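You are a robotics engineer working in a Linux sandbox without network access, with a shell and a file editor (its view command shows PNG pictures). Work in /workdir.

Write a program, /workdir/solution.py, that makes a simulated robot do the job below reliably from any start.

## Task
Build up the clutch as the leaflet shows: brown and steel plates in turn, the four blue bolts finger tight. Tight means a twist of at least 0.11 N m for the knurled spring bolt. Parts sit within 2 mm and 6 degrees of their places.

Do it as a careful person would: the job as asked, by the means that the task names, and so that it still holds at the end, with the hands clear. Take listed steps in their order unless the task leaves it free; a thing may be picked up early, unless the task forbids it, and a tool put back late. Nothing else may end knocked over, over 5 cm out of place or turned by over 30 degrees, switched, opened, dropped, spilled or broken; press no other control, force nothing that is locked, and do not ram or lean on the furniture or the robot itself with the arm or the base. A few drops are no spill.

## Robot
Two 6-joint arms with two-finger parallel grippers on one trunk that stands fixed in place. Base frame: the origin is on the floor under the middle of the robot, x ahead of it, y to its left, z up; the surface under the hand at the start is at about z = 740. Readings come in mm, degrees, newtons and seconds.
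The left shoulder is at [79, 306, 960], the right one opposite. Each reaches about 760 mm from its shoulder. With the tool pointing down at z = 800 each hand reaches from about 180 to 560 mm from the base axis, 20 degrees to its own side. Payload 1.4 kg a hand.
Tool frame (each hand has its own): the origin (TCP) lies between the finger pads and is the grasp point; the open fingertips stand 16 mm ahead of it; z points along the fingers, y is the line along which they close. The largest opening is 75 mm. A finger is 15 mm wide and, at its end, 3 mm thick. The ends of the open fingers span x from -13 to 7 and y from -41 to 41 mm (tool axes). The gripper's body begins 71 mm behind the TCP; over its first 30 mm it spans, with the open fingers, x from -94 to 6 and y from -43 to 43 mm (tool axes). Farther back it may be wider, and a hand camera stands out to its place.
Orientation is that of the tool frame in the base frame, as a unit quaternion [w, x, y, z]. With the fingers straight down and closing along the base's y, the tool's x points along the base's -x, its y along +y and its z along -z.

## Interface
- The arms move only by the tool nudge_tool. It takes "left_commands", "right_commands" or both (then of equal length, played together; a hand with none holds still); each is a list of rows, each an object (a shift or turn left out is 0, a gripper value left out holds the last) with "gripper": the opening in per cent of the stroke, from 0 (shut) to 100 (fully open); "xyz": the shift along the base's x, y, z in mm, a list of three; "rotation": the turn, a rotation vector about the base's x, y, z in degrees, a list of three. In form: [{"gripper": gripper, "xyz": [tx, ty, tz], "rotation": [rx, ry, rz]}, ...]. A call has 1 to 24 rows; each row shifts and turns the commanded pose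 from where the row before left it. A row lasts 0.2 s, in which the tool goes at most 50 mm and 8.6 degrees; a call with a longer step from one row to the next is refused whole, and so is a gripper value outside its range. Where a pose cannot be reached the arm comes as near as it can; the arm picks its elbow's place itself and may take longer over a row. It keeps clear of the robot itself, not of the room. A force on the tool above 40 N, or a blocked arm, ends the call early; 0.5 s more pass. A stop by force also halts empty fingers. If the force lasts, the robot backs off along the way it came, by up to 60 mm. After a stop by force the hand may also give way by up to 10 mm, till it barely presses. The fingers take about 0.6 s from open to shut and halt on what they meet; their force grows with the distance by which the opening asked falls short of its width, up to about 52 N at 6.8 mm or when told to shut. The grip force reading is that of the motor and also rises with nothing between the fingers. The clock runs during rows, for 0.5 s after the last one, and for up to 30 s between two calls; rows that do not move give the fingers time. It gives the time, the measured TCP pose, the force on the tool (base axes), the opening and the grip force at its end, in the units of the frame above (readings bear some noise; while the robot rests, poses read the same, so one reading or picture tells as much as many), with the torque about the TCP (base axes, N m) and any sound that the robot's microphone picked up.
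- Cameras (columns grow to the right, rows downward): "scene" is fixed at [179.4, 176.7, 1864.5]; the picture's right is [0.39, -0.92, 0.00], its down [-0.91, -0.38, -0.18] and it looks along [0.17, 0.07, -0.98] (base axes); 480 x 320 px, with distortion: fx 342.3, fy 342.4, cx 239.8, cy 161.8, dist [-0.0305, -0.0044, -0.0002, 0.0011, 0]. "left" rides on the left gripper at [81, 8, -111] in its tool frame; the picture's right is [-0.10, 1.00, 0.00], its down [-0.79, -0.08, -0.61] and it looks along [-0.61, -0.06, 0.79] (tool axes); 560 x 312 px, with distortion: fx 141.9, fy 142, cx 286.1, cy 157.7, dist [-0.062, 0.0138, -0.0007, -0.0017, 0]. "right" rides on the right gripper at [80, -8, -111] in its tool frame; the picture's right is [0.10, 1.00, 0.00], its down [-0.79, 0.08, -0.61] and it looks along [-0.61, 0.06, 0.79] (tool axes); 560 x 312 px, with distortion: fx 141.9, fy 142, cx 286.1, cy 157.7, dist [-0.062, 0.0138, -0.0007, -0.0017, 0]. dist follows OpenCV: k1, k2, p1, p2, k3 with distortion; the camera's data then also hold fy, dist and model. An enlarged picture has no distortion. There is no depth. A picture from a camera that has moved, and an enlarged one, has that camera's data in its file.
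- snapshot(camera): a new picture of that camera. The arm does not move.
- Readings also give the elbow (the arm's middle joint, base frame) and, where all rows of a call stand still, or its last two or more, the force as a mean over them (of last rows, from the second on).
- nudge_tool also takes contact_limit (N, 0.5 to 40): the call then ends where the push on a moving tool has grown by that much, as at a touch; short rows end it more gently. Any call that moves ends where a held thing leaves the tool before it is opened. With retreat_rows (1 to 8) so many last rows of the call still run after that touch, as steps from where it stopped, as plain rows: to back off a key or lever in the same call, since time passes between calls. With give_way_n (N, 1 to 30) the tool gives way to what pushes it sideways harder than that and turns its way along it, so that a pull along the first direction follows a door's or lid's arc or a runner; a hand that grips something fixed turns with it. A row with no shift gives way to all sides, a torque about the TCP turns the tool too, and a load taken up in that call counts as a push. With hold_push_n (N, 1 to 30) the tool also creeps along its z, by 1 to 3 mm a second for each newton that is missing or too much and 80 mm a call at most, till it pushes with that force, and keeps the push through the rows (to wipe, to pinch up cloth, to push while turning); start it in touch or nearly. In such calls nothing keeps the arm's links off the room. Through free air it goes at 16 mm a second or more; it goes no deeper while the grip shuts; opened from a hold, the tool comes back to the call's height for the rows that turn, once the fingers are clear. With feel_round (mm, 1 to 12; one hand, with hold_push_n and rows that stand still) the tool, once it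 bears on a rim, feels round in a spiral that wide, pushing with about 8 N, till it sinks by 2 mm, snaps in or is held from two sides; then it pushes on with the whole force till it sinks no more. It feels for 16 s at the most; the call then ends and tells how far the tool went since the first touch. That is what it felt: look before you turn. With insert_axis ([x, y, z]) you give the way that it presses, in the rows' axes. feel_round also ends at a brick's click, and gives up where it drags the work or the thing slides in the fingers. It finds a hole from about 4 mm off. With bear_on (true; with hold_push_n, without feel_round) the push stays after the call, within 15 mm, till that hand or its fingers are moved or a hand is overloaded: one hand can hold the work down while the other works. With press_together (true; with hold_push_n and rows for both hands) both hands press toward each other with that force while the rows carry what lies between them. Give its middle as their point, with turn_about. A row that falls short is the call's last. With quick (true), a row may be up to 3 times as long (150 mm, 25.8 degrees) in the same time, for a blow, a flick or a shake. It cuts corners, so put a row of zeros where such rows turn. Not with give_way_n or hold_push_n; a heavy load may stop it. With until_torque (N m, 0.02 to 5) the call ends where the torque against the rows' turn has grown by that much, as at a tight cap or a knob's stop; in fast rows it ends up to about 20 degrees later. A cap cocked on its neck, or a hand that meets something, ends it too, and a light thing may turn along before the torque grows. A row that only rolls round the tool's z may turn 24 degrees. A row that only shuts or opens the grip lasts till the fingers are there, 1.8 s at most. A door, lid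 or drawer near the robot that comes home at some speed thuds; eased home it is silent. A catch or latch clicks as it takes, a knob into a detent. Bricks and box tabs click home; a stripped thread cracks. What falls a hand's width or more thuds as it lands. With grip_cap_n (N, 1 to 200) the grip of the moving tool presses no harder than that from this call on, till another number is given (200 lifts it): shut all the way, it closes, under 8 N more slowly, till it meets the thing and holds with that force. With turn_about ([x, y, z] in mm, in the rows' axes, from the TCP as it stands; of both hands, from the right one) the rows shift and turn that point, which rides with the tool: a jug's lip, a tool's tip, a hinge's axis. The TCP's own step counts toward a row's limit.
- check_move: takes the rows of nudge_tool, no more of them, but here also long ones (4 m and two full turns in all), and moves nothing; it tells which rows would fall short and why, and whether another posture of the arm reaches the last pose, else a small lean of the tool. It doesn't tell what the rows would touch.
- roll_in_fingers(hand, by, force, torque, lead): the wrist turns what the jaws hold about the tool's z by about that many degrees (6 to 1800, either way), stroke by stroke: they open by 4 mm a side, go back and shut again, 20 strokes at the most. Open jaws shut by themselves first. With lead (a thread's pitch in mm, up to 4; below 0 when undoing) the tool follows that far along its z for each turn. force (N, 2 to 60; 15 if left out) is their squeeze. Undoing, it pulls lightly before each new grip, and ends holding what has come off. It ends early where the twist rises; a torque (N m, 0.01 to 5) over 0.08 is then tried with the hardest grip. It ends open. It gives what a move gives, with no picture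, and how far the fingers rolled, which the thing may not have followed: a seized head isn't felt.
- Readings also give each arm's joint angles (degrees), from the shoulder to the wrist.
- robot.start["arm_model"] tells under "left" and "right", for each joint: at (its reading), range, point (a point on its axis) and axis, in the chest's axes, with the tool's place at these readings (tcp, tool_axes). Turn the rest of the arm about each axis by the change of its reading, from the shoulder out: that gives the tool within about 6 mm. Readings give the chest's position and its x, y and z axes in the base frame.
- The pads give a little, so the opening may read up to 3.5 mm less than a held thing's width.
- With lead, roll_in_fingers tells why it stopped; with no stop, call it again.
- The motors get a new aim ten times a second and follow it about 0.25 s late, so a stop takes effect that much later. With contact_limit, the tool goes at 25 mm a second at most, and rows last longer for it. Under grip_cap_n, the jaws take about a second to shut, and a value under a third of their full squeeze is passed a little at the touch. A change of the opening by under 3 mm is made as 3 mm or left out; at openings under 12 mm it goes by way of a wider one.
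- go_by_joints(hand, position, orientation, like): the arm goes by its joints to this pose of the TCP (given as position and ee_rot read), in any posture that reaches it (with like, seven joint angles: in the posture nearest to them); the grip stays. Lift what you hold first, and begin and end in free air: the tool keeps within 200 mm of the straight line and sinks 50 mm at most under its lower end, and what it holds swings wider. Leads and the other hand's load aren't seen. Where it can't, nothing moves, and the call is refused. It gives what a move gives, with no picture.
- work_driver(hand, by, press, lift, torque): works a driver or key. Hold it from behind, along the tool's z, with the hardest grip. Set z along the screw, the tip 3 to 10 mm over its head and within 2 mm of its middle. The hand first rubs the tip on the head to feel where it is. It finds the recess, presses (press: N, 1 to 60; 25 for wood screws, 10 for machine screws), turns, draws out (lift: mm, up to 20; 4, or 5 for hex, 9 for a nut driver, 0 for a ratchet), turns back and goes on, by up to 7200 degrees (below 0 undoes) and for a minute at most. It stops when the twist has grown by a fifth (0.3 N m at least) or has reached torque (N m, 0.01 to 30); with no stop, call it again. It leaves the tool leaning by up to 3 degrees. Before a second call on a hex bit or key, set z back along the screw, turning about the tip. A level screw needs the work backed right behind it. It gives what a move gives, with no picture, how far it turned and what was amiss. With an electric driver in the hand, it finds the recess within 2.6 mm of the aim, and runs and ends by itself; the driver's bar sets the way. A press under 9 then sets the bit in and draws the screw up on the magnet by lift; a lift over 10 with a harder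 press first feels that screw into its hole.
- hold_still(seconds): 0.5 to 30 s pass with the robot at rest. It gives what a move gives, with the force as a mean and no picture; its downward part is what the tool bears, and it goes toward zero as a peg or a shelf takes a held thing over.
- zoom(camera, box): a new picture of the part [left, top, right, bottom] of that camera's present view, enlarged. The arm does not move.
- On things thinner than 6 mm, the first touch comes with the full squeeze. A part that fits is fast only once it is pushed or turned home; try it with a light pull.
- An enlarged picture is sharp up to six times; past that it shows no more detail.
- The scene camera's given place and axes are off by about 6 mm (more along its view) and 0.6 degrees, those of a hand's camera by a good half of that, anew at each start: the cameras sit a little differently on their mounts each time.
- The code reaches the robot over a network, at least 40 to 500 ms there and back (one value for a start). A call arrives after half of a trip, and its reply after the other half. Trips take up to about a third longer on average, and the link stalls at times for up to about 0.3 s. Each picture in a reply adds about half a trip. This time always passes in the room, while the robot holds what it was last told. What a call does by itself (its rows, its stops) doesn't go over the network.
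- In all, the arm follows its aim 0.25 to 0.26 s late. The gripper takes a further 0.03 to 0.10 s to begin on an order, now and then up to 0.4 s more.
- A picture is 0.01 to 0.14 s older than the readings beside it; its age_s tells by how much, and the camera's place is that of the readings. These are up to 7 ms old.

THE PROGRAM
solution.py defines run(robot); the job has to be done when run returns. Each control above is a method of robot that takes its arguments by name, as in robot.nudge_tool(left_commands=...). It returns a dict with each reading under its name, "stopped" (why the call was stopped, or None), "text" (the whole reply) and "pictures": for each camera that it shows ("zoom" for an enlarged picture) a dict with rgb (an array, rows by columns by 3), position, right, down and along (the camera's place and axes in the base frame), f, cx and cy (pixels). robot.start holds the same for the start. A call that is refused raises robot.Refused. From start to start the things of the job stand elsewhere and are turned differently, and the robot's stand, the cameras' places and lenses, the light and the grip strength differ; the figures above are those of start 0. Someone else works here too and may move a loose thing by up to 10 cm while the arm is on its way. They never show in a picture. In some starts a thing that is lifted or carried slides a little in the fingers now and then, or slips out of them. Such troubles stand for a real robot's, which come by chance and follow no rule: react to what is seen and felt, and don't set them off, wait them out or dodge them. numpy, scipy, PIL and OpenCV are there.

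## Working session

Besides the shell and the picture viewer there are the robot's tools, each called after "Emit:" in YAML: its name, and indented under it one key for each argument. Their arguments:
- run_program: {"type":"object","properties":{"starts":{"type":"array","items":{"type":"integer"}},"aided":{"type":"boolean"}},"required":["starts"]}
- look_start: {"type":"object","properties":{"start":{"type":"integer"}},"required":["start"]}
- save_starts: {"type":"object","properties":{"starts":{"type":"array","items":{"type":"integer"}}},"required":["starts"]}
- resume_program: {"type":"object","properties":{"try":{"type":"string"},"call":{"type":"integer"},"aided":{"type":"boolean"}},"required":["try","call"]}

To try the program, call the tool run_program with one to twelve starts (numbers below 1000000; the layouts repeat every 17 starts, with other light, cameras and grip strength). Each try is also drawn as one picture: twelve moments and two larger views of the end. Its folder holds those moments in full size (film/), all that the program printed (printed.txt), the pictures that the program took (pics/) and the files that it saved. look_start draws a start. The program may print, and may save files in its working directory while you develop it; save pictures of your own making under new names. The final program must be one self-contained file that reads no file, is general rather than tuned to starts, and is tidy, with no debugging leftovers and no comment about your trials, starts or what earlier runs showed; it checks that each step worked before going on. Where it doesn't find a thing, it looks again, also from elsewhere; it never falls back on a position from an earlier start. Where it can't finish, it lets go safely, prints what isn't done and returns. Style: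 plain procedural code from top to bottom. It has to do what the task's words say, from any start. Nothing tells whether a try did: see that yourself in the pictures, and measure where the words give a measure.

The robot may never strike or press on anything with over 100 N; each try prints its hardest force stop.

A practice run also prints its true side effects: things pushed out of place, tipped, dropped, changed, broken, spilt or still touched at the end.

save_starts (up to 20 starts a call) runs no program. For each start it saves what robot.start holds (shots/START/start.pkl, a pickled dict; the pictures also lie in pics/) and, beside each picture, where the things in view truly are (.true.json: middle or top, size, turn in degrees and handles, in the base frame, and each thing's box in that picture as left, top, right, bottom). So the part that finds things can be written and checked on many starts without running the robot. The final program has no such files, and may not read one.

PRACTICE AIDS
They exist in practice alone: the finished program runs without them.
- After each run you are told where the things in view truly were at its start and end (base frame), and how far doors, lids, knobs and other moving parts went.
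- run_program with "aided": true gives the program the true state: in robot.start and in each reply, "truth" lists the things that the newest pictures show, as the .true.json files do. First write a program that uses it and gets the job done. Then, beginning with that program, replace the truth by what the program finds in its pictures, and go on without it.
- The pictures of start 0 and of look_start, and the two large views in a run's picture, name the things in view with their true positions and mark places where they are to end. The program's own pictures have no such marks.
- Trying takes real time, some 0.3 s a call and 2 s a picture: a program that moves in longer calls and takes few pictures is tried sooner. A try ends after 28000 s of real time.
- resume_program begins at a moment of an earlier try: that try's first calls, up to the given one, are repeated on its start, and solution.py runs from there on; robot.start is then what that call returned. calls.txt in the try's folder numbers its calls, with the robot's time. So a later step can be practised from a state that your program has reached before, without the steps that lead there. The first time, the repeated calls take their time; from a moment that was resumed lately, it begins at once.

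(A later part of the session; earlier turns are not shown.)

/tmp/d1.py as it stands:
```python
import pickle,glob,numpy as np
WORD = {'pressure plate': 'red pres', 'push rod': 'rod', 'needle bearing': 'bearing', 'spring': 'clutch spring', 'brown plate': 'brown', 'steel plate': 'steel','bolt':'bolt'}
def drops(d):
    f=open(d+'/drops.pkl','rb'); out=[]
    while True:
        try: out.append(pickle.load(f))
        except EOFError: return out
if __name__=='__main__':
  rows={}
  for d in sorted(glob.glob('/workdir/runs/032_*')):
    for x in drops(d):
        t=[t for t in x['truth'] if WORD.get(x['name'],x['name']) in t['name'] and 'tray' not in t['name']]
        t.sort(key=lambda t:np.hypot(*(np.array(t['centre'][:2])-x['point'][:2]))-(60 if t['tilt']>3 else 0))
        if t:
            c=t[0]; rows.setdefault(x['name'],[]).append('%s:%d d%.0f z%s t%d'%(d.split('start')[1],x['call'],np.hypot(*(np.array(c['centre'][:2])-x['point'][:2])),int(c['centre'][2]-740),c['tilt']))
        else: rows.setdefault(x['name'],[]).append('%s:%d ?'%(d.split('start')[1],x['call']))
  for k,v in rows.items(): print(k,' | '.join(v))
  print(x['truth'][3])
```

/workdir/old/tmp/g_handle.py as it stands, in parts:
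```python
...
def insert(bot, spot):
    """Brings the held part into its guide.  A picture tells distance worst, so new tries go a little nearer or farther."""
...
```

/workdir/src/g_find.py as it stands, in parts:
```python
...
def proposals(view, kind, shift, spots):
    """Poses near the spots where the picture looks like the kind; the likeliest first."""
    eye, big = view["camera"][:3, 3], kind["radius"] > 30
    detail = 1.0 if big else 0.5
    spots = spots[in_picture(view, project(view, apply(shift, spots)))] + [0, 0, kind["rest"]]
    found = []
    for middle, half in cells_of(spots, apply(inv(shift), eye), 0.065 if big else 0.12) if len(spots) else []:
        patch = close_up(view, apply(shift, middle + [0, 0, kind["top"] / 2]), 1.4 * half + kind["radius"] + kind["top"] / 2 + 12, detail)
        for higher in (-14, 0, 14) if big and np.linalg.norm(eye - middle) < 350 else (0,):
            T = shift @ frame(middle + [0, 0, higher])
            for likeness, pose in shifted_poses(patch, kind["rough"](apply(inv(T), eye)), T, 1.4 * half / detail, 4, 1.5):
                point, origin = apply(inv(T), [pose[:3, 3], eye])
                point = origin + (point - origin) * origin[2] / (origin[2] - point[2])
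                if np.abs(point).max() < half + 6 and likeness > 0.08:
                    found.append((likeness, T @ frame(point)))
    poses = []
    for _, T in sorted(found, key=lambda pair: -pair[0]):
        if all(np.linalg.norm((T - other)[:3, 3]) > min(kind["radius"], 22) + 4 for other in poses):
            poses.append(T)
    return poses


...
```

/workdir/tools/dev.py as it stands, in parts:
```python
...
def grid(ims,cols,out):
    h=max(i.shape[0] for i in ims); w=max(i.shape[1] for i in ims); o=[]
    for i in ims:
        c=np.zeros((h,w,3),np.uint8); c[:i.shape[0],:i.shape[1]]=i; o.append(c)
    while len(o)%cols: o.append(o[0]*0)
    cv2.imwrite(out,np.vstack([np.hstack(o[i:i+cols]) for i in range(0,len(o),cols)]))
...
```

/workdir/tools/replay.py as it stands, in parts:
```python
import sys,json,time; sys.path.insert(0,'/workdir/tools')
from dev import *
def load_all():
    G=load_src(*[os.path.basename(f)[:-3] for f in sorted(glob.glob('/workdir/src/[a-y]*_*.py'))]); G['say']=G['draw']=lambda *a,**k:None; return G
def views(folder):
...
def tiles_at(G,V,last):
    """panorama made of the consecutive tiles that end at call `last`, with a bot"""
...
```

View /tmp/m.png

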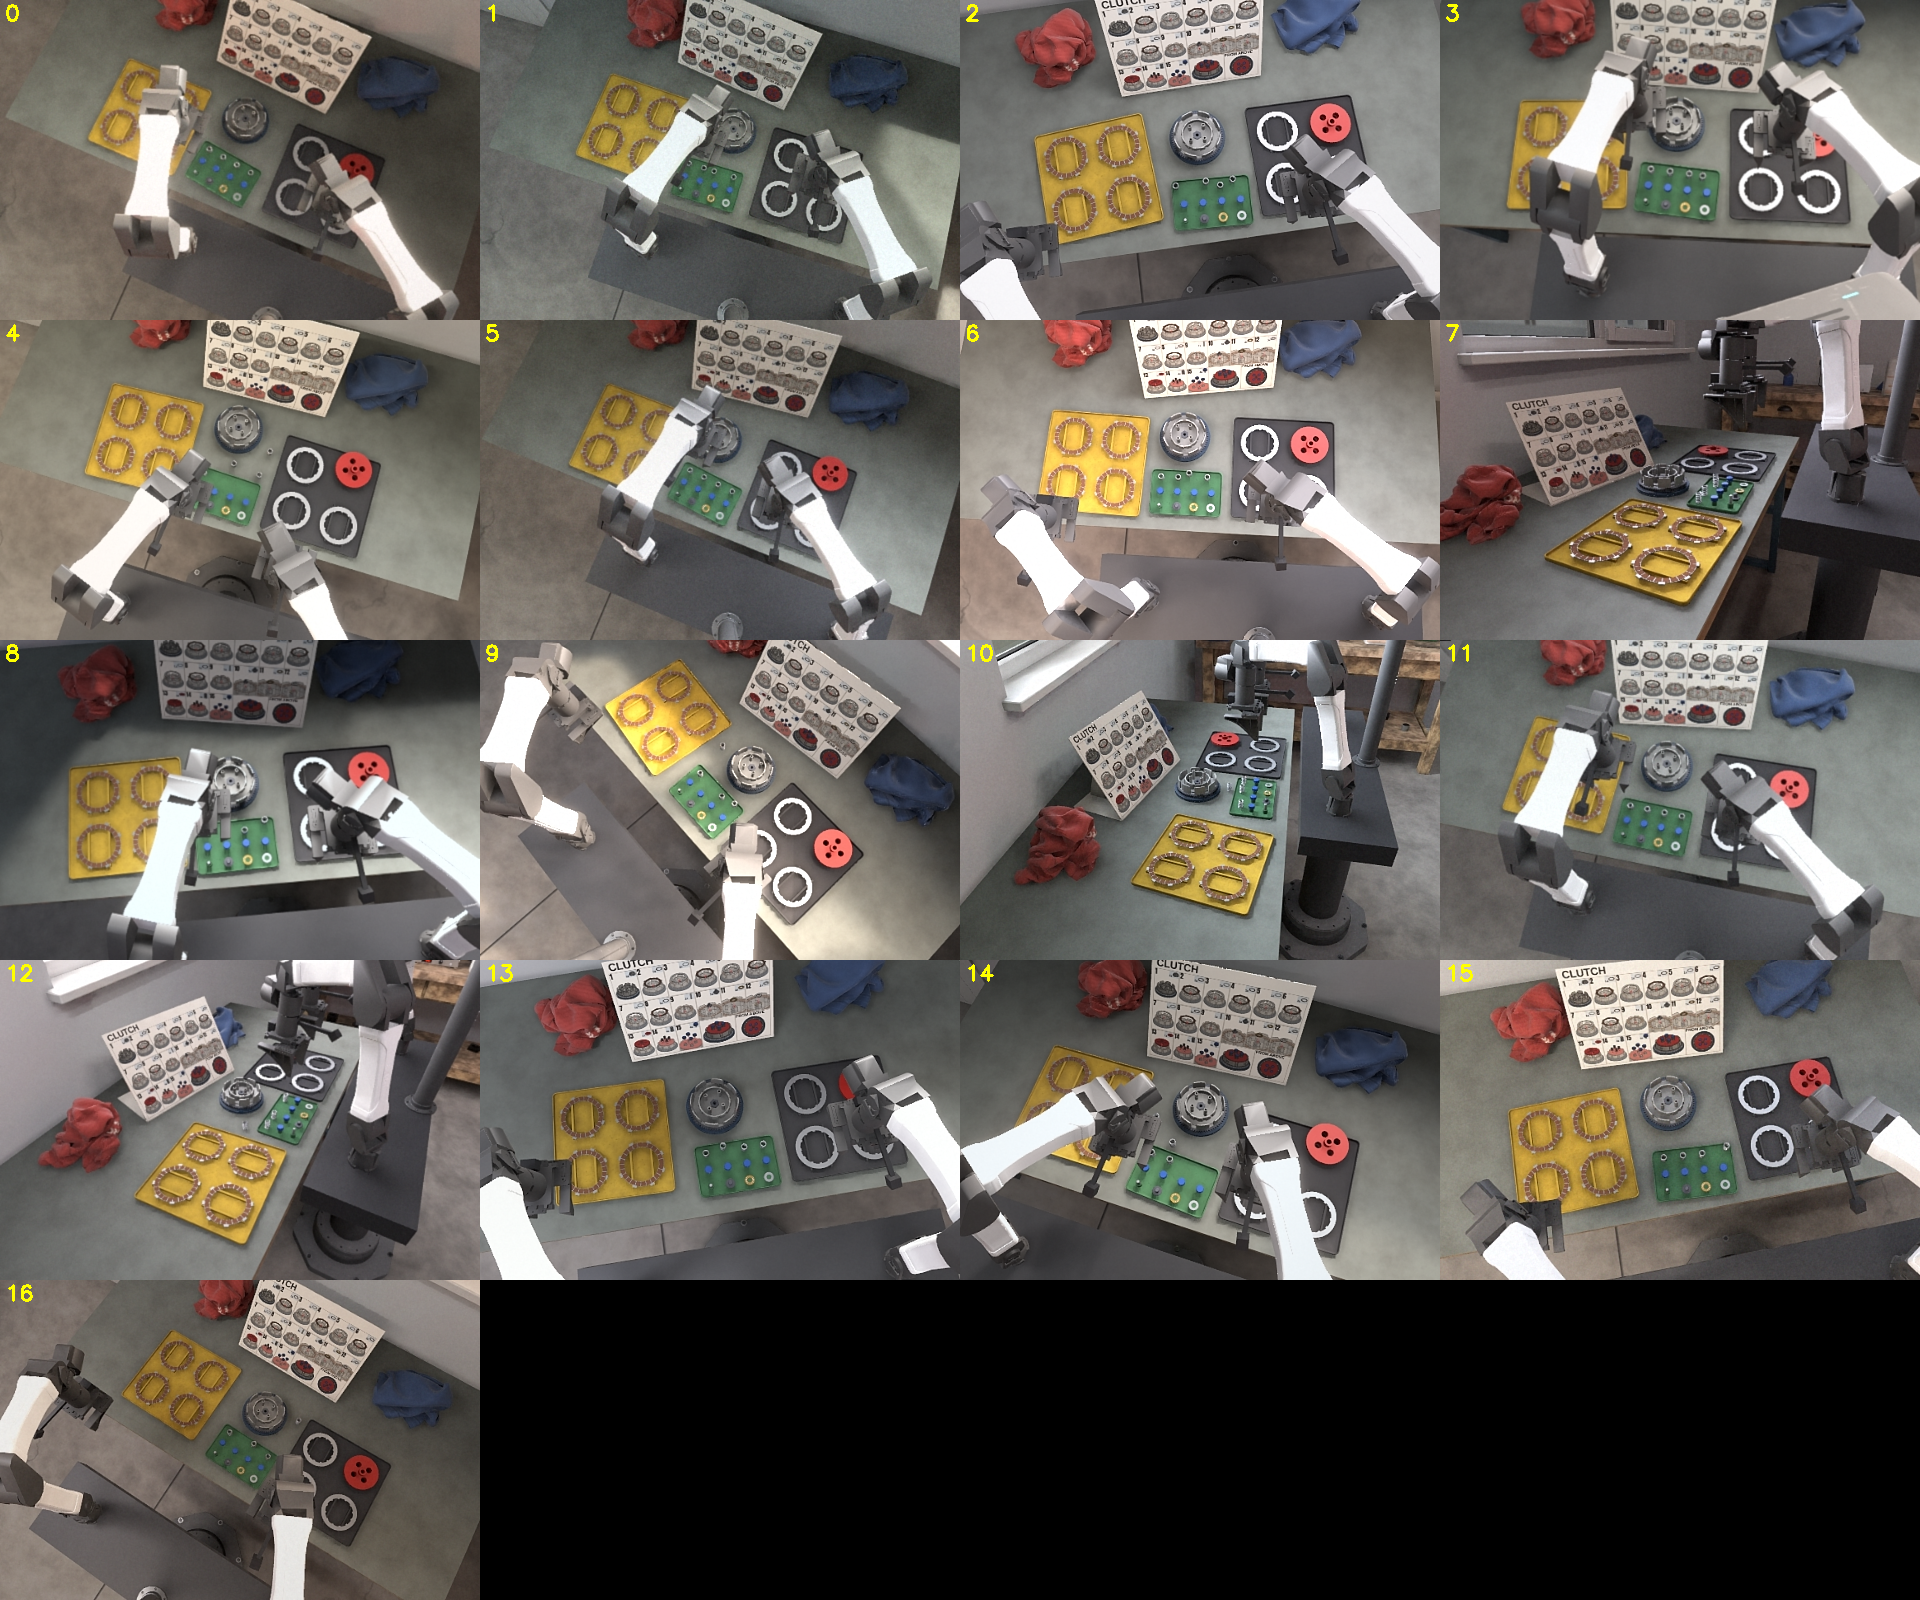

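```bash
cd /workdir; cat tools/lg.sh; tools/lg.sh runs/030_start18 330 420 190 | head -70
```

```text
#!/bin/bash
# compact log: lg.sh folder [from] [to]
sed -e 's/, /,/g' -e 's/^\[ *\([0-9]*\) c\([0-9]*\)\]/\2/' -e 's/  */ /g' $1/log.txt | sed -n "${2:-1},${3:-\$}p" | cut -c1-${4:-170}
343 green tray 1.0 ([-0.67,0.27,-0.58,-0.11,0.13,0.16],np.float64(0.59))
344 find left {'washer': (1,[1.0,0.18]),'spring': (0,[0.2,0.19,0.17,0.1,0.09]),'bolt': (2,[0.88,0.78,0.27,0.27,0.16])}
344 found washer [-1.1,0.49,0.14,0.46,-0.69,-0.0] 3 False
344 plan left washer 12 -141.39 121.18
345 TEXT left hand out of reach,approached as far as the arm can: row 4 (row 4: the arm would meet the robot's body; short by 5.0 mm and 0.0 degrees)
346 part 1.0 [-0.39,2.76,0.04,0.37,0.06,-0.0]
346 steer 0.0 aside [1.81,4.6,0.37] above 23.42 turn 0.71 pressed 0.0
347 TEXT left hand out of reach,approached as far as the arm can: row 1 (row 1: the arm would meet the robot's body; short by 9.0 mm and 2.0 degrees)
348 part 0.99 [0.08,-0.05,0.03,0.44,-0.03,0.0]
348 steer 0.0 aside [1.8,4.5,0.36] above 23.31 turn 0.73 pressed 4.0
349 TEXT left hand out of reach,approached as far as the arm can: row 1 (row 1: the arm would meet the robot's body; short by 9.0 mm and 2.0 degrees)
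350 part 0.99 [0.03,-0.07,0.05,0.41,-0.01,0.0]
350 steer 0.0 aside [1.81,4.41,0.36] above 23.26 turn 0.73 pressed 8.0
351 TEXT left hand out of reach,approached as far as the arm can: row 1 (row 1: the arm would meet the robot's body; short by 10.0 mm and 2.0 degrees)
352 part 1.0 [-0.01,0.05,-0.05,0.39,0.04,-0.0]
352 steer 0.0 aside [1.79,4.35,0.36] above 23.22 turn 0.72 pressed 12.0
353 TEXT left hand out of reach,approached as far as the arm can: row 1 (row 1: the arm would meet the robot's body; short by 8.0 mm and 2.0 degrees)
354 part 1.0 [-0.07,-0.04,0.06,0.31,0.01,-0.0]
354 steer 0.0 aside [1.8,4.31,0.36] above 23.16 turn 0.73 pressed 16.0
355 TEXT left hand out of reach,approached as far as the arm can: row 1 (row 1: the arm would meet the robot's body; short by 8.0 mm and 2.0 degrees)
356 part 1.0 [0.03,0.06,-0.03,0.33,0.07,0.0]
356 steer 0.0 aside [1.81,4.23,0.35] above 23.11 turn 0.72 pressed 20.0
357 TEXT left hand out of reach,approached as far as the arm can: row 1 (row 1: the arm would meet the robot's body; short by 8.0 mm and 2.0 degrees)
358 part 1.0 [0.01,-0.04,0.05,0.35,0.01,-0.0]
358 steer 0.0 aside [1.78,4.17,0.35] above 23.07 turn 0.73 pressed 24.0
359 TEXT left hand out of reach,approached as far as the arm can: row 1 (row 1: the arm would meet the robot's body; short by 9.0 mm and 2.0 degrees)
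360 part 1.0 [0.03,-0.03,-0.03,0.46,-0.01,-0.0]
360 steer 0.0 aside [1.75,4.08,0.33] above 23.01 turn 0.74 pressed 28.0
361 TEXT left hand out of reach,approached as far as the arm can: row 1 (row 1: the arm would meet the robot's body; short by 9.0 mm and 2.0 degrees)
362 part 1.0 [-0.0,-0.04,0.02,0.35,0.05,-0.0]
362 steer 0.0 aside [1.77,4.06,0.34] above 23.0 turn 0.73 pressed 32.0
363 TEXT left hand out of reach,approached as far as the arm can: row 1 (row 1: the arm would meet the robot's body; short by 8.0 mm and 2.0 degrees)
364 part 1.0 [0.0,-0.02,-0.08,0.29,0.05,-0.0]
364 steer 0.0 aside [1.77,4.04,0.34] above 22.97 turn 0.73 pressed 36.0
365 TEXT left hand out of reach,approached as far as the arm can: row 1 (row 1: the arm would meet the robot's body; short by 9.0 mm and 2.0 degrees)
366 part 1.0 [0.04,0.09,0.09,0.37,0.03,-0.0]
366 steer 0.0 aside [1.78,3.98,0.33] above 22.9 turn 0.73 pressed 40.0
367 TEXT left hand out of reach,approached as far as the arm can: row 1 (row 1: the arm would meet the robot's body; short by 8.0 mm and 2.0 degrees)
368 part 1.0 [-0.05,-0.04,0.06,0.37,0.05,-0.0]
368 steer 0.0 aside [1.81,3.9,0.33] above 22.85 turn 0.73 pressed 44.0
369 TEXT left hand out of reach,approached as far as the arm can: row 1 (row 1: the arm would meet the robot's body; short by 8.0 mm and 2.0 degrees)
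369 TROUBLE washer the hand doesn't settle at its goal
370 plan left washer 8 -136.38 115.99
372 green tray 1.0 ([-0.67,1.12,-0.12,0.05,0.12,0.1],np.float64(0.57))
373 find left {'washer': (1,[1.0,0.16]),'spring': (0,[0.2,0.19,0.18,0.09,0.08]),'bolt': (2,[0.87,0.73,0.26,0.25,0.17])}
373 found washer [-1.27,1.25,0.27,0.6,-0.51,0.0] 3 False
373 plan left washer 8 -141.4 117.44
374 TEXT left hand out of reach,approached as far as the arm can: row 1 (row 1: the arm would meet the robot's body; short by 4.0 mm and 1.0 degrees)
375 part 1.0 [-0.94,0.17,-0.31,-0.01,-0.37,0.0]
375 steer 0.0 aside [0.03,1.95,0.15] above 32.09 turn 3.06 pressed 0.0
376 TEXT left hand out of reach,approached as far as the arm can: row 1 (row 1: the arm would meet the robot's body; short by 17.0 mm and 2.0 degrees)
376 TROUBLE washer the left arm fell short of its goal
377 plan left washer 8 -136.38 115.99
379 green tray 1.0 ([-0.62,0.61,-0.63,-0.13,0.1,0.09],np.float64(0.59))
380 find left {'washer': (1,[1.0,0.17]),'spring': (0,[0.22,0.18,0.17,0.11,0.09]),'bolt': (2,[0.88,0.83,0.29,0.28,0.2])}
380 found washer [-1.21,0.78,0.04,0.45,-0.58,-0.0] 3 False
380 plan left washer 8 -141.39 117.44
381 TEXT left hand out of reach,approached as far as the arm can: row 1 (row 1: the arm would meet the robot's body; short by 5.0 mm and 1.0 degrees)
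382 part 1.0 [-1.32,0.36,-0.38,0.23,-0.37,0.0]
382 steer 0.0 aside [1.39,2.82,0.25] above 33.76 turn 2.75 pressed 0.0
383 TEXT left hand out of reach,approached as far as the arm can: row 1 (row 1: the arm would meet the robot's body; short by 15.0 mm and 2.0 degrees)
383 TROUBLE washer the left arm fell short of its goal
384 plan left washer 8 -136.38 115.99
386 green tray 1.0 ([-1.0,0.33,-0.55,-0.1,0.18,0.11],np.float64(0.59))
387 find left {'washer': (1,[1.0,0.18]),'spring': (0,[0.2,0.19,0.17,0.11,0.09]),'bolt': (2,[0.89,0.81,0.27,0.26,0.16])}
387 found washer [-1.55,0.62,0.28,0.45,-0.6,-0.0] 3 False
387 plan left washer 12 -141.39 121.26
388 TEXT left hand out of reach,approached as far as the arm can: row 4 (row 4: the arm would meet the robot's body; short by 4.0 mm and 0.0 degrees)
389 part 1.0 [0.11,2.8,-0.17,0.47,-0.2,0.0]
389 steer 0.0 aside [2.23,4.56,0.38] above 23.54 turn 0.52 pressed 0.0
```

```bash
cd /workdir; grep -h "TROUBLE\|STOP\|TEXT" runs/030_*/log.txt runs/031_*/log.txt runs/032_*/log.txt | cut -c1-220 | sed 's/^\[[^]]*\]//' | sed 's/[0-9.-]\+/N/g' | sort | uniq -c | sort -rn | head -30; grep -n "TROUBLE" runs/030_*/log.txt | cut -c1-170
```

```text
     32  TEXT left hand out of reach, approached as far as the arm can: row N (row N: the arm would meet the robot's body; short by N mm and N degrees)
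     21  STOP stopped in row N (left hand): the held thing left the tool; the commanded pose is now the measured one [N, N, N] [N, N, N]
      5  TROUBLE spring the spring is out of the left hand's reach
      5  TROUBLE needle bearing the needle bearing doesn't go in
      3  TROUBLE washer the left arm fell short of its goal
      3  TEXT left hand out of reach, approached as far as the arm can: row N (row N: the arm can't take that pose from this posture; short by N mm and N degrees)
      3  STOP stopped in row N (left hand): the force on the tool passed its limit at N N (the readings are from after the stop); the commanded pose is now the measured one [N, N, N] [N, N, N]
      2  TROUBLE washer the hand doesn't settle at its goal
      2  TROUBLE steel plate the hand comes down on something
      2  TROUBLE bolt the left arm stopped: stopped in row N (left hand): the force on the tool passed its limit at N N (the readings are from after the stop); the commanded pose is now the measured one
      1  TROUBLE steel plate the steel plate slipped out of the fingers
      1  TROUBLE steel plate the steel plate is not where it was seen
      1  TROUBLE pusher the pusher slipped out of the fingers
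      1  TROUBLE pusher the fingers missed the pusher
      1  TROUBLE pusher no pusher is to be seen
      1  TROUBLE pressure plate the pressure plate is lost from sight
      1  TROUBLE needle bearing the left arm stopped: stopped in row N (left hand): the force on the tool passed its limit at N N (the readings are from after the stop); the commanded pose is now the measured one
      1  TROUBLE in recover the left arm stopped: stopped in row N (left hand): the held thing left the tool; the commanded pose is now the measured one
      1  TROUBLE brown plate the brown plate slipped out of the fingers
      1  TROUBLE bolt the bolt doesn't stand in its post
      1  TROUBLE bolt the basket is lost from sight
      1  STOP stopped in row N (right hand): the held thing left the tool; the commanded pose is now the measured one [N, N, N] [N, N, N]
runs/030_start18/log.txt:328:[ 492 c340] TROUBLE washer the left arm fell short of its goal
runs/030_start18/log.txt:371:[ 516 c369] TROUBLE washer the hand doesn't settle at its goal
runs/030_start18/log.txt:381:[ 528 c376] TROUBLE washer the left arm fell short of its goal
runs/030_start18/log.txt:391:[ 540 c383] TROUBLE washer the left arm fell short of its goal
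runs/030_start18/log.txt:434:[ 564 c412] TROUBLE washer the hand doesn't settle at its goal
runs/030_start19/log.txt:14:[  53 c46] TROUBLE brown plate the brown plate slipped out of the fingers
runs/030_start19/log.txt:384:[ 606 c444] TROUBLE pressure plate the pressure plate is lost from sight
runs/030_start20/log.txt:257:[ 385 c275] TROUBLE pusher the fingers missed the pusher
runs/030_start21/log.txt:402:[ 640 c415] TROUBLE needle bearing the needle bearing doesn't go in
runs/030_start21/log.txt:489:[ 736 c482] TROUBLE needle bearing the needle bearing doesn't go in
runs/030_start21/log.txt:579:[ 836 c551] TROUBLE needle bearing the needle bearing doesn't go in
runs/030_start21/log.txt:675:[ 941 c624] TROUBLE needle bearing the needle bearing doesn't go in
runs/030_start21/log.txt:789:[1065 c709] TROUBLE needle bearing the needle bearing doesn't go in
runs/030_start26/log.txt:615:[1082 c609] TROUBLE bolt the basket is lost from sight
runs/030_start26/log.txt:644:[1142 c638] TROUBLE bolt the left arm stopped: stopped in row 13 (left hand): the force on the tool passed its limit at 40 N (the readings ar
runs/030_start26/log.txt:646:[1144 c639] TROUBLE in recover the left arm stopped: stopped in row 7 (left hand): the held thing left the tool; the commanded pose is now th
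runs/030_start26/log.txt:648:[1144 c640] TROUBLE bolt the bolt doesn't stand in its post
runs/030_start27/log.txt:93:[ 156 c116] TROUBLE steel plate the hand comes down on something
runs/030_start27/log.txt:108:[ 179 c130] TROUBLE steel plate the hand comes down on something
runs/030_start27/log.txt:276:[ 415 c301] TROUBLE pusher the pusher slipped out of the fingers
runs/030_start27/log.txt:290:[ 504 c409] TROUBLE pusher no pusher is to be seen
runs/030_start31/log.txt:177:[ 296 c199] TROUBLE steel plate the steel plate slipped out of the fingers
runs/030_start31/log.txt:665:[ 971 c697] TROUBLE bolt the left arm stopped: stopped in row 14 (left hand): the force on the tool passed its limit at 40 N (the readings ar
runs/030_start33/log.txt:711:[1016 c704] TROUBLE spring the spring is out of the left hand's reach
runs/030_start33/log.txt:712:[1016 c704] TROUBLE spring the spring is out of the left hand's reach
runs/030_start33/log.txt:713:[1016 c704] TROUBLE spring the spring is out of the left hand's reach
runs/030_start33/log.txt:714:[1016 c704] TROUBLE spring the spring is out of the left hand's reach
runs/030_start33/log.txt:715:[1016 c704] TROUBLE spring the spring is out of the left hand's reach
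```

```bash
cd /workdir; tools/lg.sh runs/030_start27 78 122 170; echo; tools/lg.sh runs/030_start20 244 266 170; echo; tools/lg.sh runs/030_start19 372 392 170
```

```text
104 SEAT brown plate 0.99 [0.09,-0.28,-0.26,-0.09,-0.2,0.07]
105 TRUE brown plate [507.0,105.0] -93.0 [(0.0,0.0,[775.0,778.0],0),(0.0,0.0,[770.0,773.0],0)]
105 DONE 3 brown plate real 273 cpu 31
105 plan left steel plate 40 -45.54 238.85
107 find left {'steel pl': (1,[0.98,0.98,0.33])}
107 found steel plate [-17.46,-1.76,-4.26,-1.41,2.42,-0.86] 1 False
107 plan left steel plate 40 -46.59 244.23
110 part 0.99 [-0.6,3.71,0.39,-0.02,0.15,-0.05]
110 steer 0.0 aside [4.72,-3.26,0.54] above 11.31 turn 0.1 pressed 0.0
112 part 0.98 [-0.41,0.85,-0.9,0.08,0.16,0.02]
112 steer 0.0 aside [0.09,-0.66,0.05] above 2.83 turn 0.36 pressed 2.48
114 part 0.98 [0.28,0.26,-0.94,0.11,0.21,0.08]
114 steer 0.0 aside [0.68,-0.41,0.07] above 2.84 turn 0.51 pressed 4.55
116 part 0.97 [0.14,0.72,-0.77,0.18,0.22,-0.01]
116 steer 0.0 aside [0.59,-0.81,0.09] above 2.82 turn 0.56 pressed 6.66
116 TROUBLE steel plate the hand comes down on something
117 plan left steel plate 40 -45.54 238.85
119 find left {'steel pl': (1,[0.98,0.98,0.33])}
119 found steel plate [-17.0,-2.44,-4.51,-1.48,2.34,-0.82] 1 False
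119 plan left steel plate 40 -46.55 243.97
122 part 0.98 [-0.97,4.41,0.75,0.06,0.23,-0.05]
122 steer 0.0 aside [4.68,-3.4,0.55] above 11.39 turn 0.1 pressed 0.0
124 part 0.98 [-0.29,0.66,-1.0,0.13,0.23,0.03]
124 steer 0.0 aside [-0.33,0.38,-0.05] above 2.78 turn 0.39 pressed 1.92
126 part 0.98 [-0.0,0.4,-1.31,0.23,0.25,0.06]
126 steer 0.0 aside [0.48,-1.35,0.13] above 2.68 turn 0.37 pressed 3.59
128 part 0.98 [0.35,0.2,-0.38,0.26,0.3,0.03]
128 steer 0.0 aside [0.61,-1.29,0.13] above 2.76 turn 0.68 pressed 5.76
130 part 0.97 [0.3,0.31,-0.48,0.32,0.32,0.01]
130 steer 0.0 aside [0.66,-1.24,0.13] above 2.65 turn 0.64 pressed 7.73
130 TROUBLE steel plate the hand comes down on something
131 plan left steel plate 40 -45.54 238.85
133 find left {'steel pl': (1,[0.99,0.98,0.31])}
133 found steel plate [-16.89,-2.76,-4.54,-1.43,2.42,-0.8] 1 False
133 plan left steel plate 40 -46.53 243.76
136 part 0.99 [-0.71,4.42,0.48,-0.0,0.16,-0.06]
136 steer 0.0 aside [5.14,-3.34,0.57] above 10.81 turn 0.28 pressed 0.0
138 part 0.99 [-0.32,0.06,0.62,0.04,0.14,-0.01]
138 steer 0.0 aside [-0.07,0.06,-0.01] above 9.67 turn 0.22 pressed 0.0
140 part 0.98 [-0.61,0.19,-1.16,0.1,0.13,0.0]
140 steer 0.0 aside [0.19,-0.28,0.03] above 2.64 turn 0.39 pressed 1.66
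142 part 0.97 [0.62,0.53,-0.62,0.16,0.17,0.08]
142 steer 0.0 aside [0.52,-1.01,0.11] above 2.33 turn 0.51 pressed 3.47
144 part 0.97 [0.67,0.52,-0.2,0.16,0.19,0.01]
144 steer 0.0 aside [0.28,-0.72,0.07] above 2.18 turn 0.61 pressed 5.21

264 DONE 8 push rod real 726 cpu 59
264 plan left pusher 16 -53.27 41.63
266 green tray 0.82 ([5.67,4.21,-0.99,0.21,5.01,0.02],np.float64(1.0))
267 find left {'pusher': (1,[0.93,0.64]),'needle b': (1,[1.0,0.0]),'washer': (0,[0.72,0.35]),'spring': (0,[0.23,0.19,0.18,0.14,0.14]),'bolt': (3,[1.0,1.0,0.97,0.33,0.3])}
267 found pusher [-1.36,-0.51,-0.25,-0.32,-5.01,-0.22] 5 True
267 plan left pusher 24 -53.51 75.79
269 part 0.68 [2.25,-3.73,-3.55,0.3,-3.4,-0.2]
269 steer 0.0 aside [-6.52,1.42,0.65] above 21.25 turn 1.8 pressed 0.0
271 part 0.56 [0.37,-0.64,0.29,0.27,-2.49,-0.06]
271 steer 0.0 aside [-0.9,-1.57,0.18] above 14.44 turn 0.96 pressed 0.0
273 part 0.5 [0.31,-0.57,0.33,0.82,-2.15,-0.07]
273 steer 0.0 aside [-1.14,0.3,0.13] above -1.1 turn 1.36 pressed 0.0
274 grip 20.2 53.3 [0.23,-0.95,1.12,0.55,1.24,0.09]
275 TROUBLE pusher the fingers missed the pusher
276 plan left pusher 24 -47.93 43.83
278 green tray 0.79 ([1.0,-0.11,3.56,-0.14,-5.39,0.06],np.float64(1.0))
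279 find left {'pusher': (1,[0.94,0.62]),'needle b': (1,[1.0,0.0]),'washer': (0,[0.71,0.25]),'spring': (0,[0.22,0.21,0.17,0.16,0.16]),'bolt': (2,[1.0,1.0,0.32,0.29,0.26])
279 found pusher [-1.3,-0.81,-0.67,-0.2,-1.05,0.03] 4 True
279 plan left pusher 20 -53.24 47.68
281 part 0.93 [1.64,-1.3,0.03,0.55,-0.87,-0.07]
281 steer 0.0 aside [-3.65,-0.53,0.26] above 17.96 turn 1.36 pressed 0.0
283 part 0.88 [0.66,-1.31,-0.05,0.58,-0.82,-0.06]
283 steer 0.0 aside [-1.32,-0.28,0.09] above 0.08 turn 0.15 pressed 0.0

431 steer 3.5 aside [-0.29,0.62,-0.01] above 3.69 turn 0.32 pressed 0.0
433 basket 0.65 
433 lower -2.5 aside [-0.28,0.61,-0.01] above -3.31 turn 0.28 [-1.2,0.3,1.9]
437 basket 0.92 
437 SEAT washer 1.0 [0.3,0.38,0.8,0.04,-0.2,-0.0]
438 TRUE washer [590.0,79.0] -92.0 [(1.0,1.0,[788.0,790.0],0)]
438 DONE 11 washer real 1054 cpu 91
440 plan right pressure plate 20 -19.75 36.2
442 find right {'pressure': (1,[0.83,0.27])}
442 found pressure plate [7.81,-5.23,-5.77,-1.63,-0.47,-0.02] 1 False
442 plan right pressure plate 20 -19.85 37.6
444 part 0.07 [1.24,5.16,-0.92,-0.32,-0.1,-1.31]
444 TROUBLE pressure plate the pressure plate is lost from sight
445 plan right pressure plate 20 -19.75 36.2
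447 find right {'pressure': (1,[0.83,0.22])}
447 found pressure plate [-47.72,35.84,-6.45,-0.96,-0.5,-13.11] 1 False
447 plan right pressure plate 8 2.07 30.87
449 find right {'pressure': (1,[0.95,0.23])}
449 found pressure plate [-1.17,1.83,0.25,0.21,-0.41,-0.15] 1 False
449 plan right pressure plate 8 1.92 31.04
451 part 0.93 [-2.22,-0.94,-0.11,0.06,0.62,0.13]
```

```bash
cd /workdir; n=$(grep -n "TROUBLE needle" runs/032_start9/log.txt | head -1 | cut -d: -f1); tools/lg.sh runs/032_start9 $((n-14)) $((n+1)) 200; grep -n "can't take" -B2 -A2 runs/03*/log.txt | cut -c1-200
```

```text
85 grip 10.0 52.4 [0.48,-1.1,-0.5,0.12,0.44,-0.06]
87 held 0.83 [0.47,-0.46,0.18,-1.65,0.85,0.0] 10.0
92 basket 0.92 ([2.52,3.2,1.42,-0.27,-0.06,0.01],np.float64(1.0))
100 DROP pusher [373.08,196.8] [419.16,192.56,847.08] 1 8
102 plan left needle bearing 32 -27.93 81.6
104 green tray 0.82 ([4.52,2.03,2.36,-0.02,-0.5,-0.1],np.float64(1.0))
105 find left {'push rod': (0,[0.35,0.34]),'pusher': (1,[0.79,0.45]),'needle b': (1,[1.0,0.0]),'washer': (1,[1.0,0.73]),'spring': (0,[0.24]),'bolt': (3,[0.97,0.95,0.87,0.5,0.49])}
105 found needle bearing [1.0,-0.92,0.24,-0.03,0.1,0.0] 6 True
105 plan left needle bearing 32 -28.04 85.77
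107 part 0.84 [-0.27,-0.11,1.35,-0.54,0.39,-0.0]
107 steer 0.0 aside [-0.43,0.21,0.03] above 13.18 turn 0.58 pressed 0.0
109 part 0.87 [0.86,-0.48,-0.44,-0.29,0.58,-0.0]
109 steer 0.0 aside [-1.0,0.65,0.07] above -0.65 turn 0.76 pressed 0.0
110 STOP stopped in row 1 (left hand): the force on the tool passed its limit at 40 N (the readings are from after the stop); the commanded pose is now the measured one [-3.2,1.5,4.3] [0.7,-0.8,-0.9]
110 TROUBLE needle bearing the left arm stopped: stopped in row 1 (left hand): the force on the tool passed its limit at 40 N (the readings are from after the stop); the commanded pose is now the meas
111 plan left spring 32 -28.24 56.91
runs/030_start19/log.txt-672-[ 991 c721]      back [-18.07, 21.23, -1.88] -1.71 [12.0, -12.0, 12.0]
runs/030_start19/log.txt-673-[ 997 c722]   stroke 3 head 71.74 twist 0.1 0.07 16.2 0.0 [13.81, -7.55, 4.77]
runs/030_start19/log.txt:674:[ 998 c723] TEXT left hand out of reach, approached as far as the arm can: row 1 (row 1: the arm can't take that pose from this posture; short by 0.0 mm and 4.0 degrees)
runs/030_start19/log.txt-675-[ 998 c724]    basket 0.78 
runs/030_start19/log.txt-676-[ 998 c724]    bolt 0.91 [-0.12, -0.06, 71.61]
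--
runs/030_start19/log.txt-688-[1006 c732]    bolt 0.82 [-0.02, 0.0, 71.72]
runs/030_start19/log.txt-689-[1006 c732]      back [-1.99, 1.33, -0.09] -9.13 [12.0, -4.93, 12.0]
runs/030_start19/log.txt:690:[1008 c733] TEXT left hand out of reach, approached as far as the arm can: row 5 (row 5: the arm can't take that pose from this posture; short by 4.0 mm and 7.0 degrees)
runs/030_start19/log.txt-691-[1008 c733]   stroke 4 head 71.69 twist 0.13 0.11 19.0 19.1 [14.8, 1.85, 8.03]
runs/030_start19/log.txt-692-[1013 c734]      back [-11.79, 11.1, -0.62] -7.86 [12.0, -4.9, 12.0]
--
runs/030_start26/log.txt-607-[1073 c603]    basket 0.55 ([16.94, -3.2, 6.47, 1.66, -1.6, 1.14], np.float64(1.0))
runs/030_start26/log.txt-608-[1073 c603]    steer 0.0 aside [-5.68, 10.82, 1.35] above 5.69 turn 2.23 pressed 0.0
runs/030_start26/log.txt:609:[1077 c604] TEXT left hand out of reach, approached as far as the arm can: row 2 (row 2: the arm can't take that pose from this posture; short by 13.0 mm and 2.0 degrees)
runs/030_start26/log.txt-610-[1077 c605]    basket 0.26 ([8.1, 6.5, -3.3, 1.6, -0.99, 0.48], np.float64(1.0))
runs/030_start26/log.txt-611-[1077 c606]    basket 0.76 ([-13.2, 1.77, -6.44, -1.87, 1.69, -1.72], np.float64(0.82))
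```

```bash
cd /workdir; python3 /tmp/d1.py; cat > /tmp/d3.py <<'E'
import sys; sys.path.insert(0,'/workdir/tools'); sys.path.insert(0,'/tmp')
from replay import *
from d1 import drops
G=load_all(); ims=[]
for s in (0,2,3,5,7,9,10,13):
    d='/workdir/runs/032_start%d'%s; V=views(d)
    x=[x for x in drops(d) if x['name']=='washer'][0]
    bot,view=tiles_at(G,V,x['call'])
    b=bot['places']; mid=(b['basket'][0][:3,3]*0.25+b['green tray'][0][:3,3]*0.75)
    p=G['close_up'](view,G['apply'](bot['shift']['left'],mid),135,0.55)
    im=np.clip(p['image'],0,255).astype(np.uint8)[::-1,::-1,::-1].copy(); cv2.putText(im,str(s),(4,16),0,.6,(0,255,255),1); ims.append(im)
grid(ims,4,'/tmp/m.png')
E
python3 /tmp/d3.py
```

```text
push rod 0:73 d74 z22 t0 | 10:67 d51 z57 t81 | 13:77 d56 z8 t90 | 2:78 d65 z21 t26 | 3:76 d59 z22 t0 | 5:75 d64 z22 t0 | 7:66 d142 z8 t90 | 9:75 d30 z22 t0
pusher 0:103 d15 z14 t0 | 10:90 d21 z14 t0 | 13:105 d60 z14 t0 | 2:105 d68 z14 t0 | 3:101 d36 z14 t0 | 5:118 d81 z14 t123 | 7:91 d135 z14 t123 | 9:100 d46 z14 t0
needle bearing 0:130 d89 z5 t180 | 10:118 d78 z1 t180 | 13:137 d96 z1 t0 | 2:132 d52 z11 t27 | 3:130 d36 z5 t180 | 5:148 d35 z5 t180 | 7:117 d66 z5 t0
spring 0:155 d106 z9 t90 | 0:205 d15 z19 t0 | 10:148 d28 z19 t0 | 10:200 d17 z19 t0 | 13:162 d33 z19 t0 | 13:213 d29 z47 t140 | 2:158 d41 z12 t90 | 2:209 d130 z20 t93 | 3:156 d3 z19 t0 | 3:210 d107 z19 t180 | 5:175 d22 z16 t73 | 5:241 d64 z8 t90 | 7:144 d20 z46 t140 | 7:193 d11 z19 t0 | 9:134 d43 z19 t0 | 9:185 d20 z19 t0
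bolt 0:180 ? | 0:232 ? | 10:173 ? | 10:225 ? | 13:187 ? | 13:245 ? | 2:185 ? | 2:234 ? | 3:183 ? | 3:237 ? | 5:204 ? | 5:268 ? | 7:168 ? | 7:220 ? | 9:159 ? | 9:213 ?
washer 0:261 d85 z12 t39 | 10:253 d22 z5 t180 | 13:271 d31 z42 t72 | 2:260 d68 z5 t180 | 3:263 d100 z1 t180 | 5:296 d36 z1 t180 | 7:249 d72 z14 t133 | 9:238 d120 z10 t153
brown plate 0:287 d110 z14 t2 | 10:278 d78 z14 t1 | 13:296 d81 z12 t0 | 2:285 d106 z37 t24 | 3:291 d75 z36 t23 | 5:323 d89 z23 t7 | 7:275 d72 z14 t2 | 9:264 d120 z23 t20
steel plate 0:314 d95 z11 t10 | 10:304 d42 z37 t39 | 2:310 d54 z41 t44 | 3:317 d29 z12 t0 | 5:349 d78 z12 t0 | 7:300 d73 z34 t34 | 9:291 d28 z12 t0
{'name': 'brown friction plate', 'centre': [579.0, 403.0, 752.0], 'size': [130.0, 130.0, 3.0], 'yaw': -74.0, 'tilt': 0, 'foot_top_z': [751.0, 754.0]}
```

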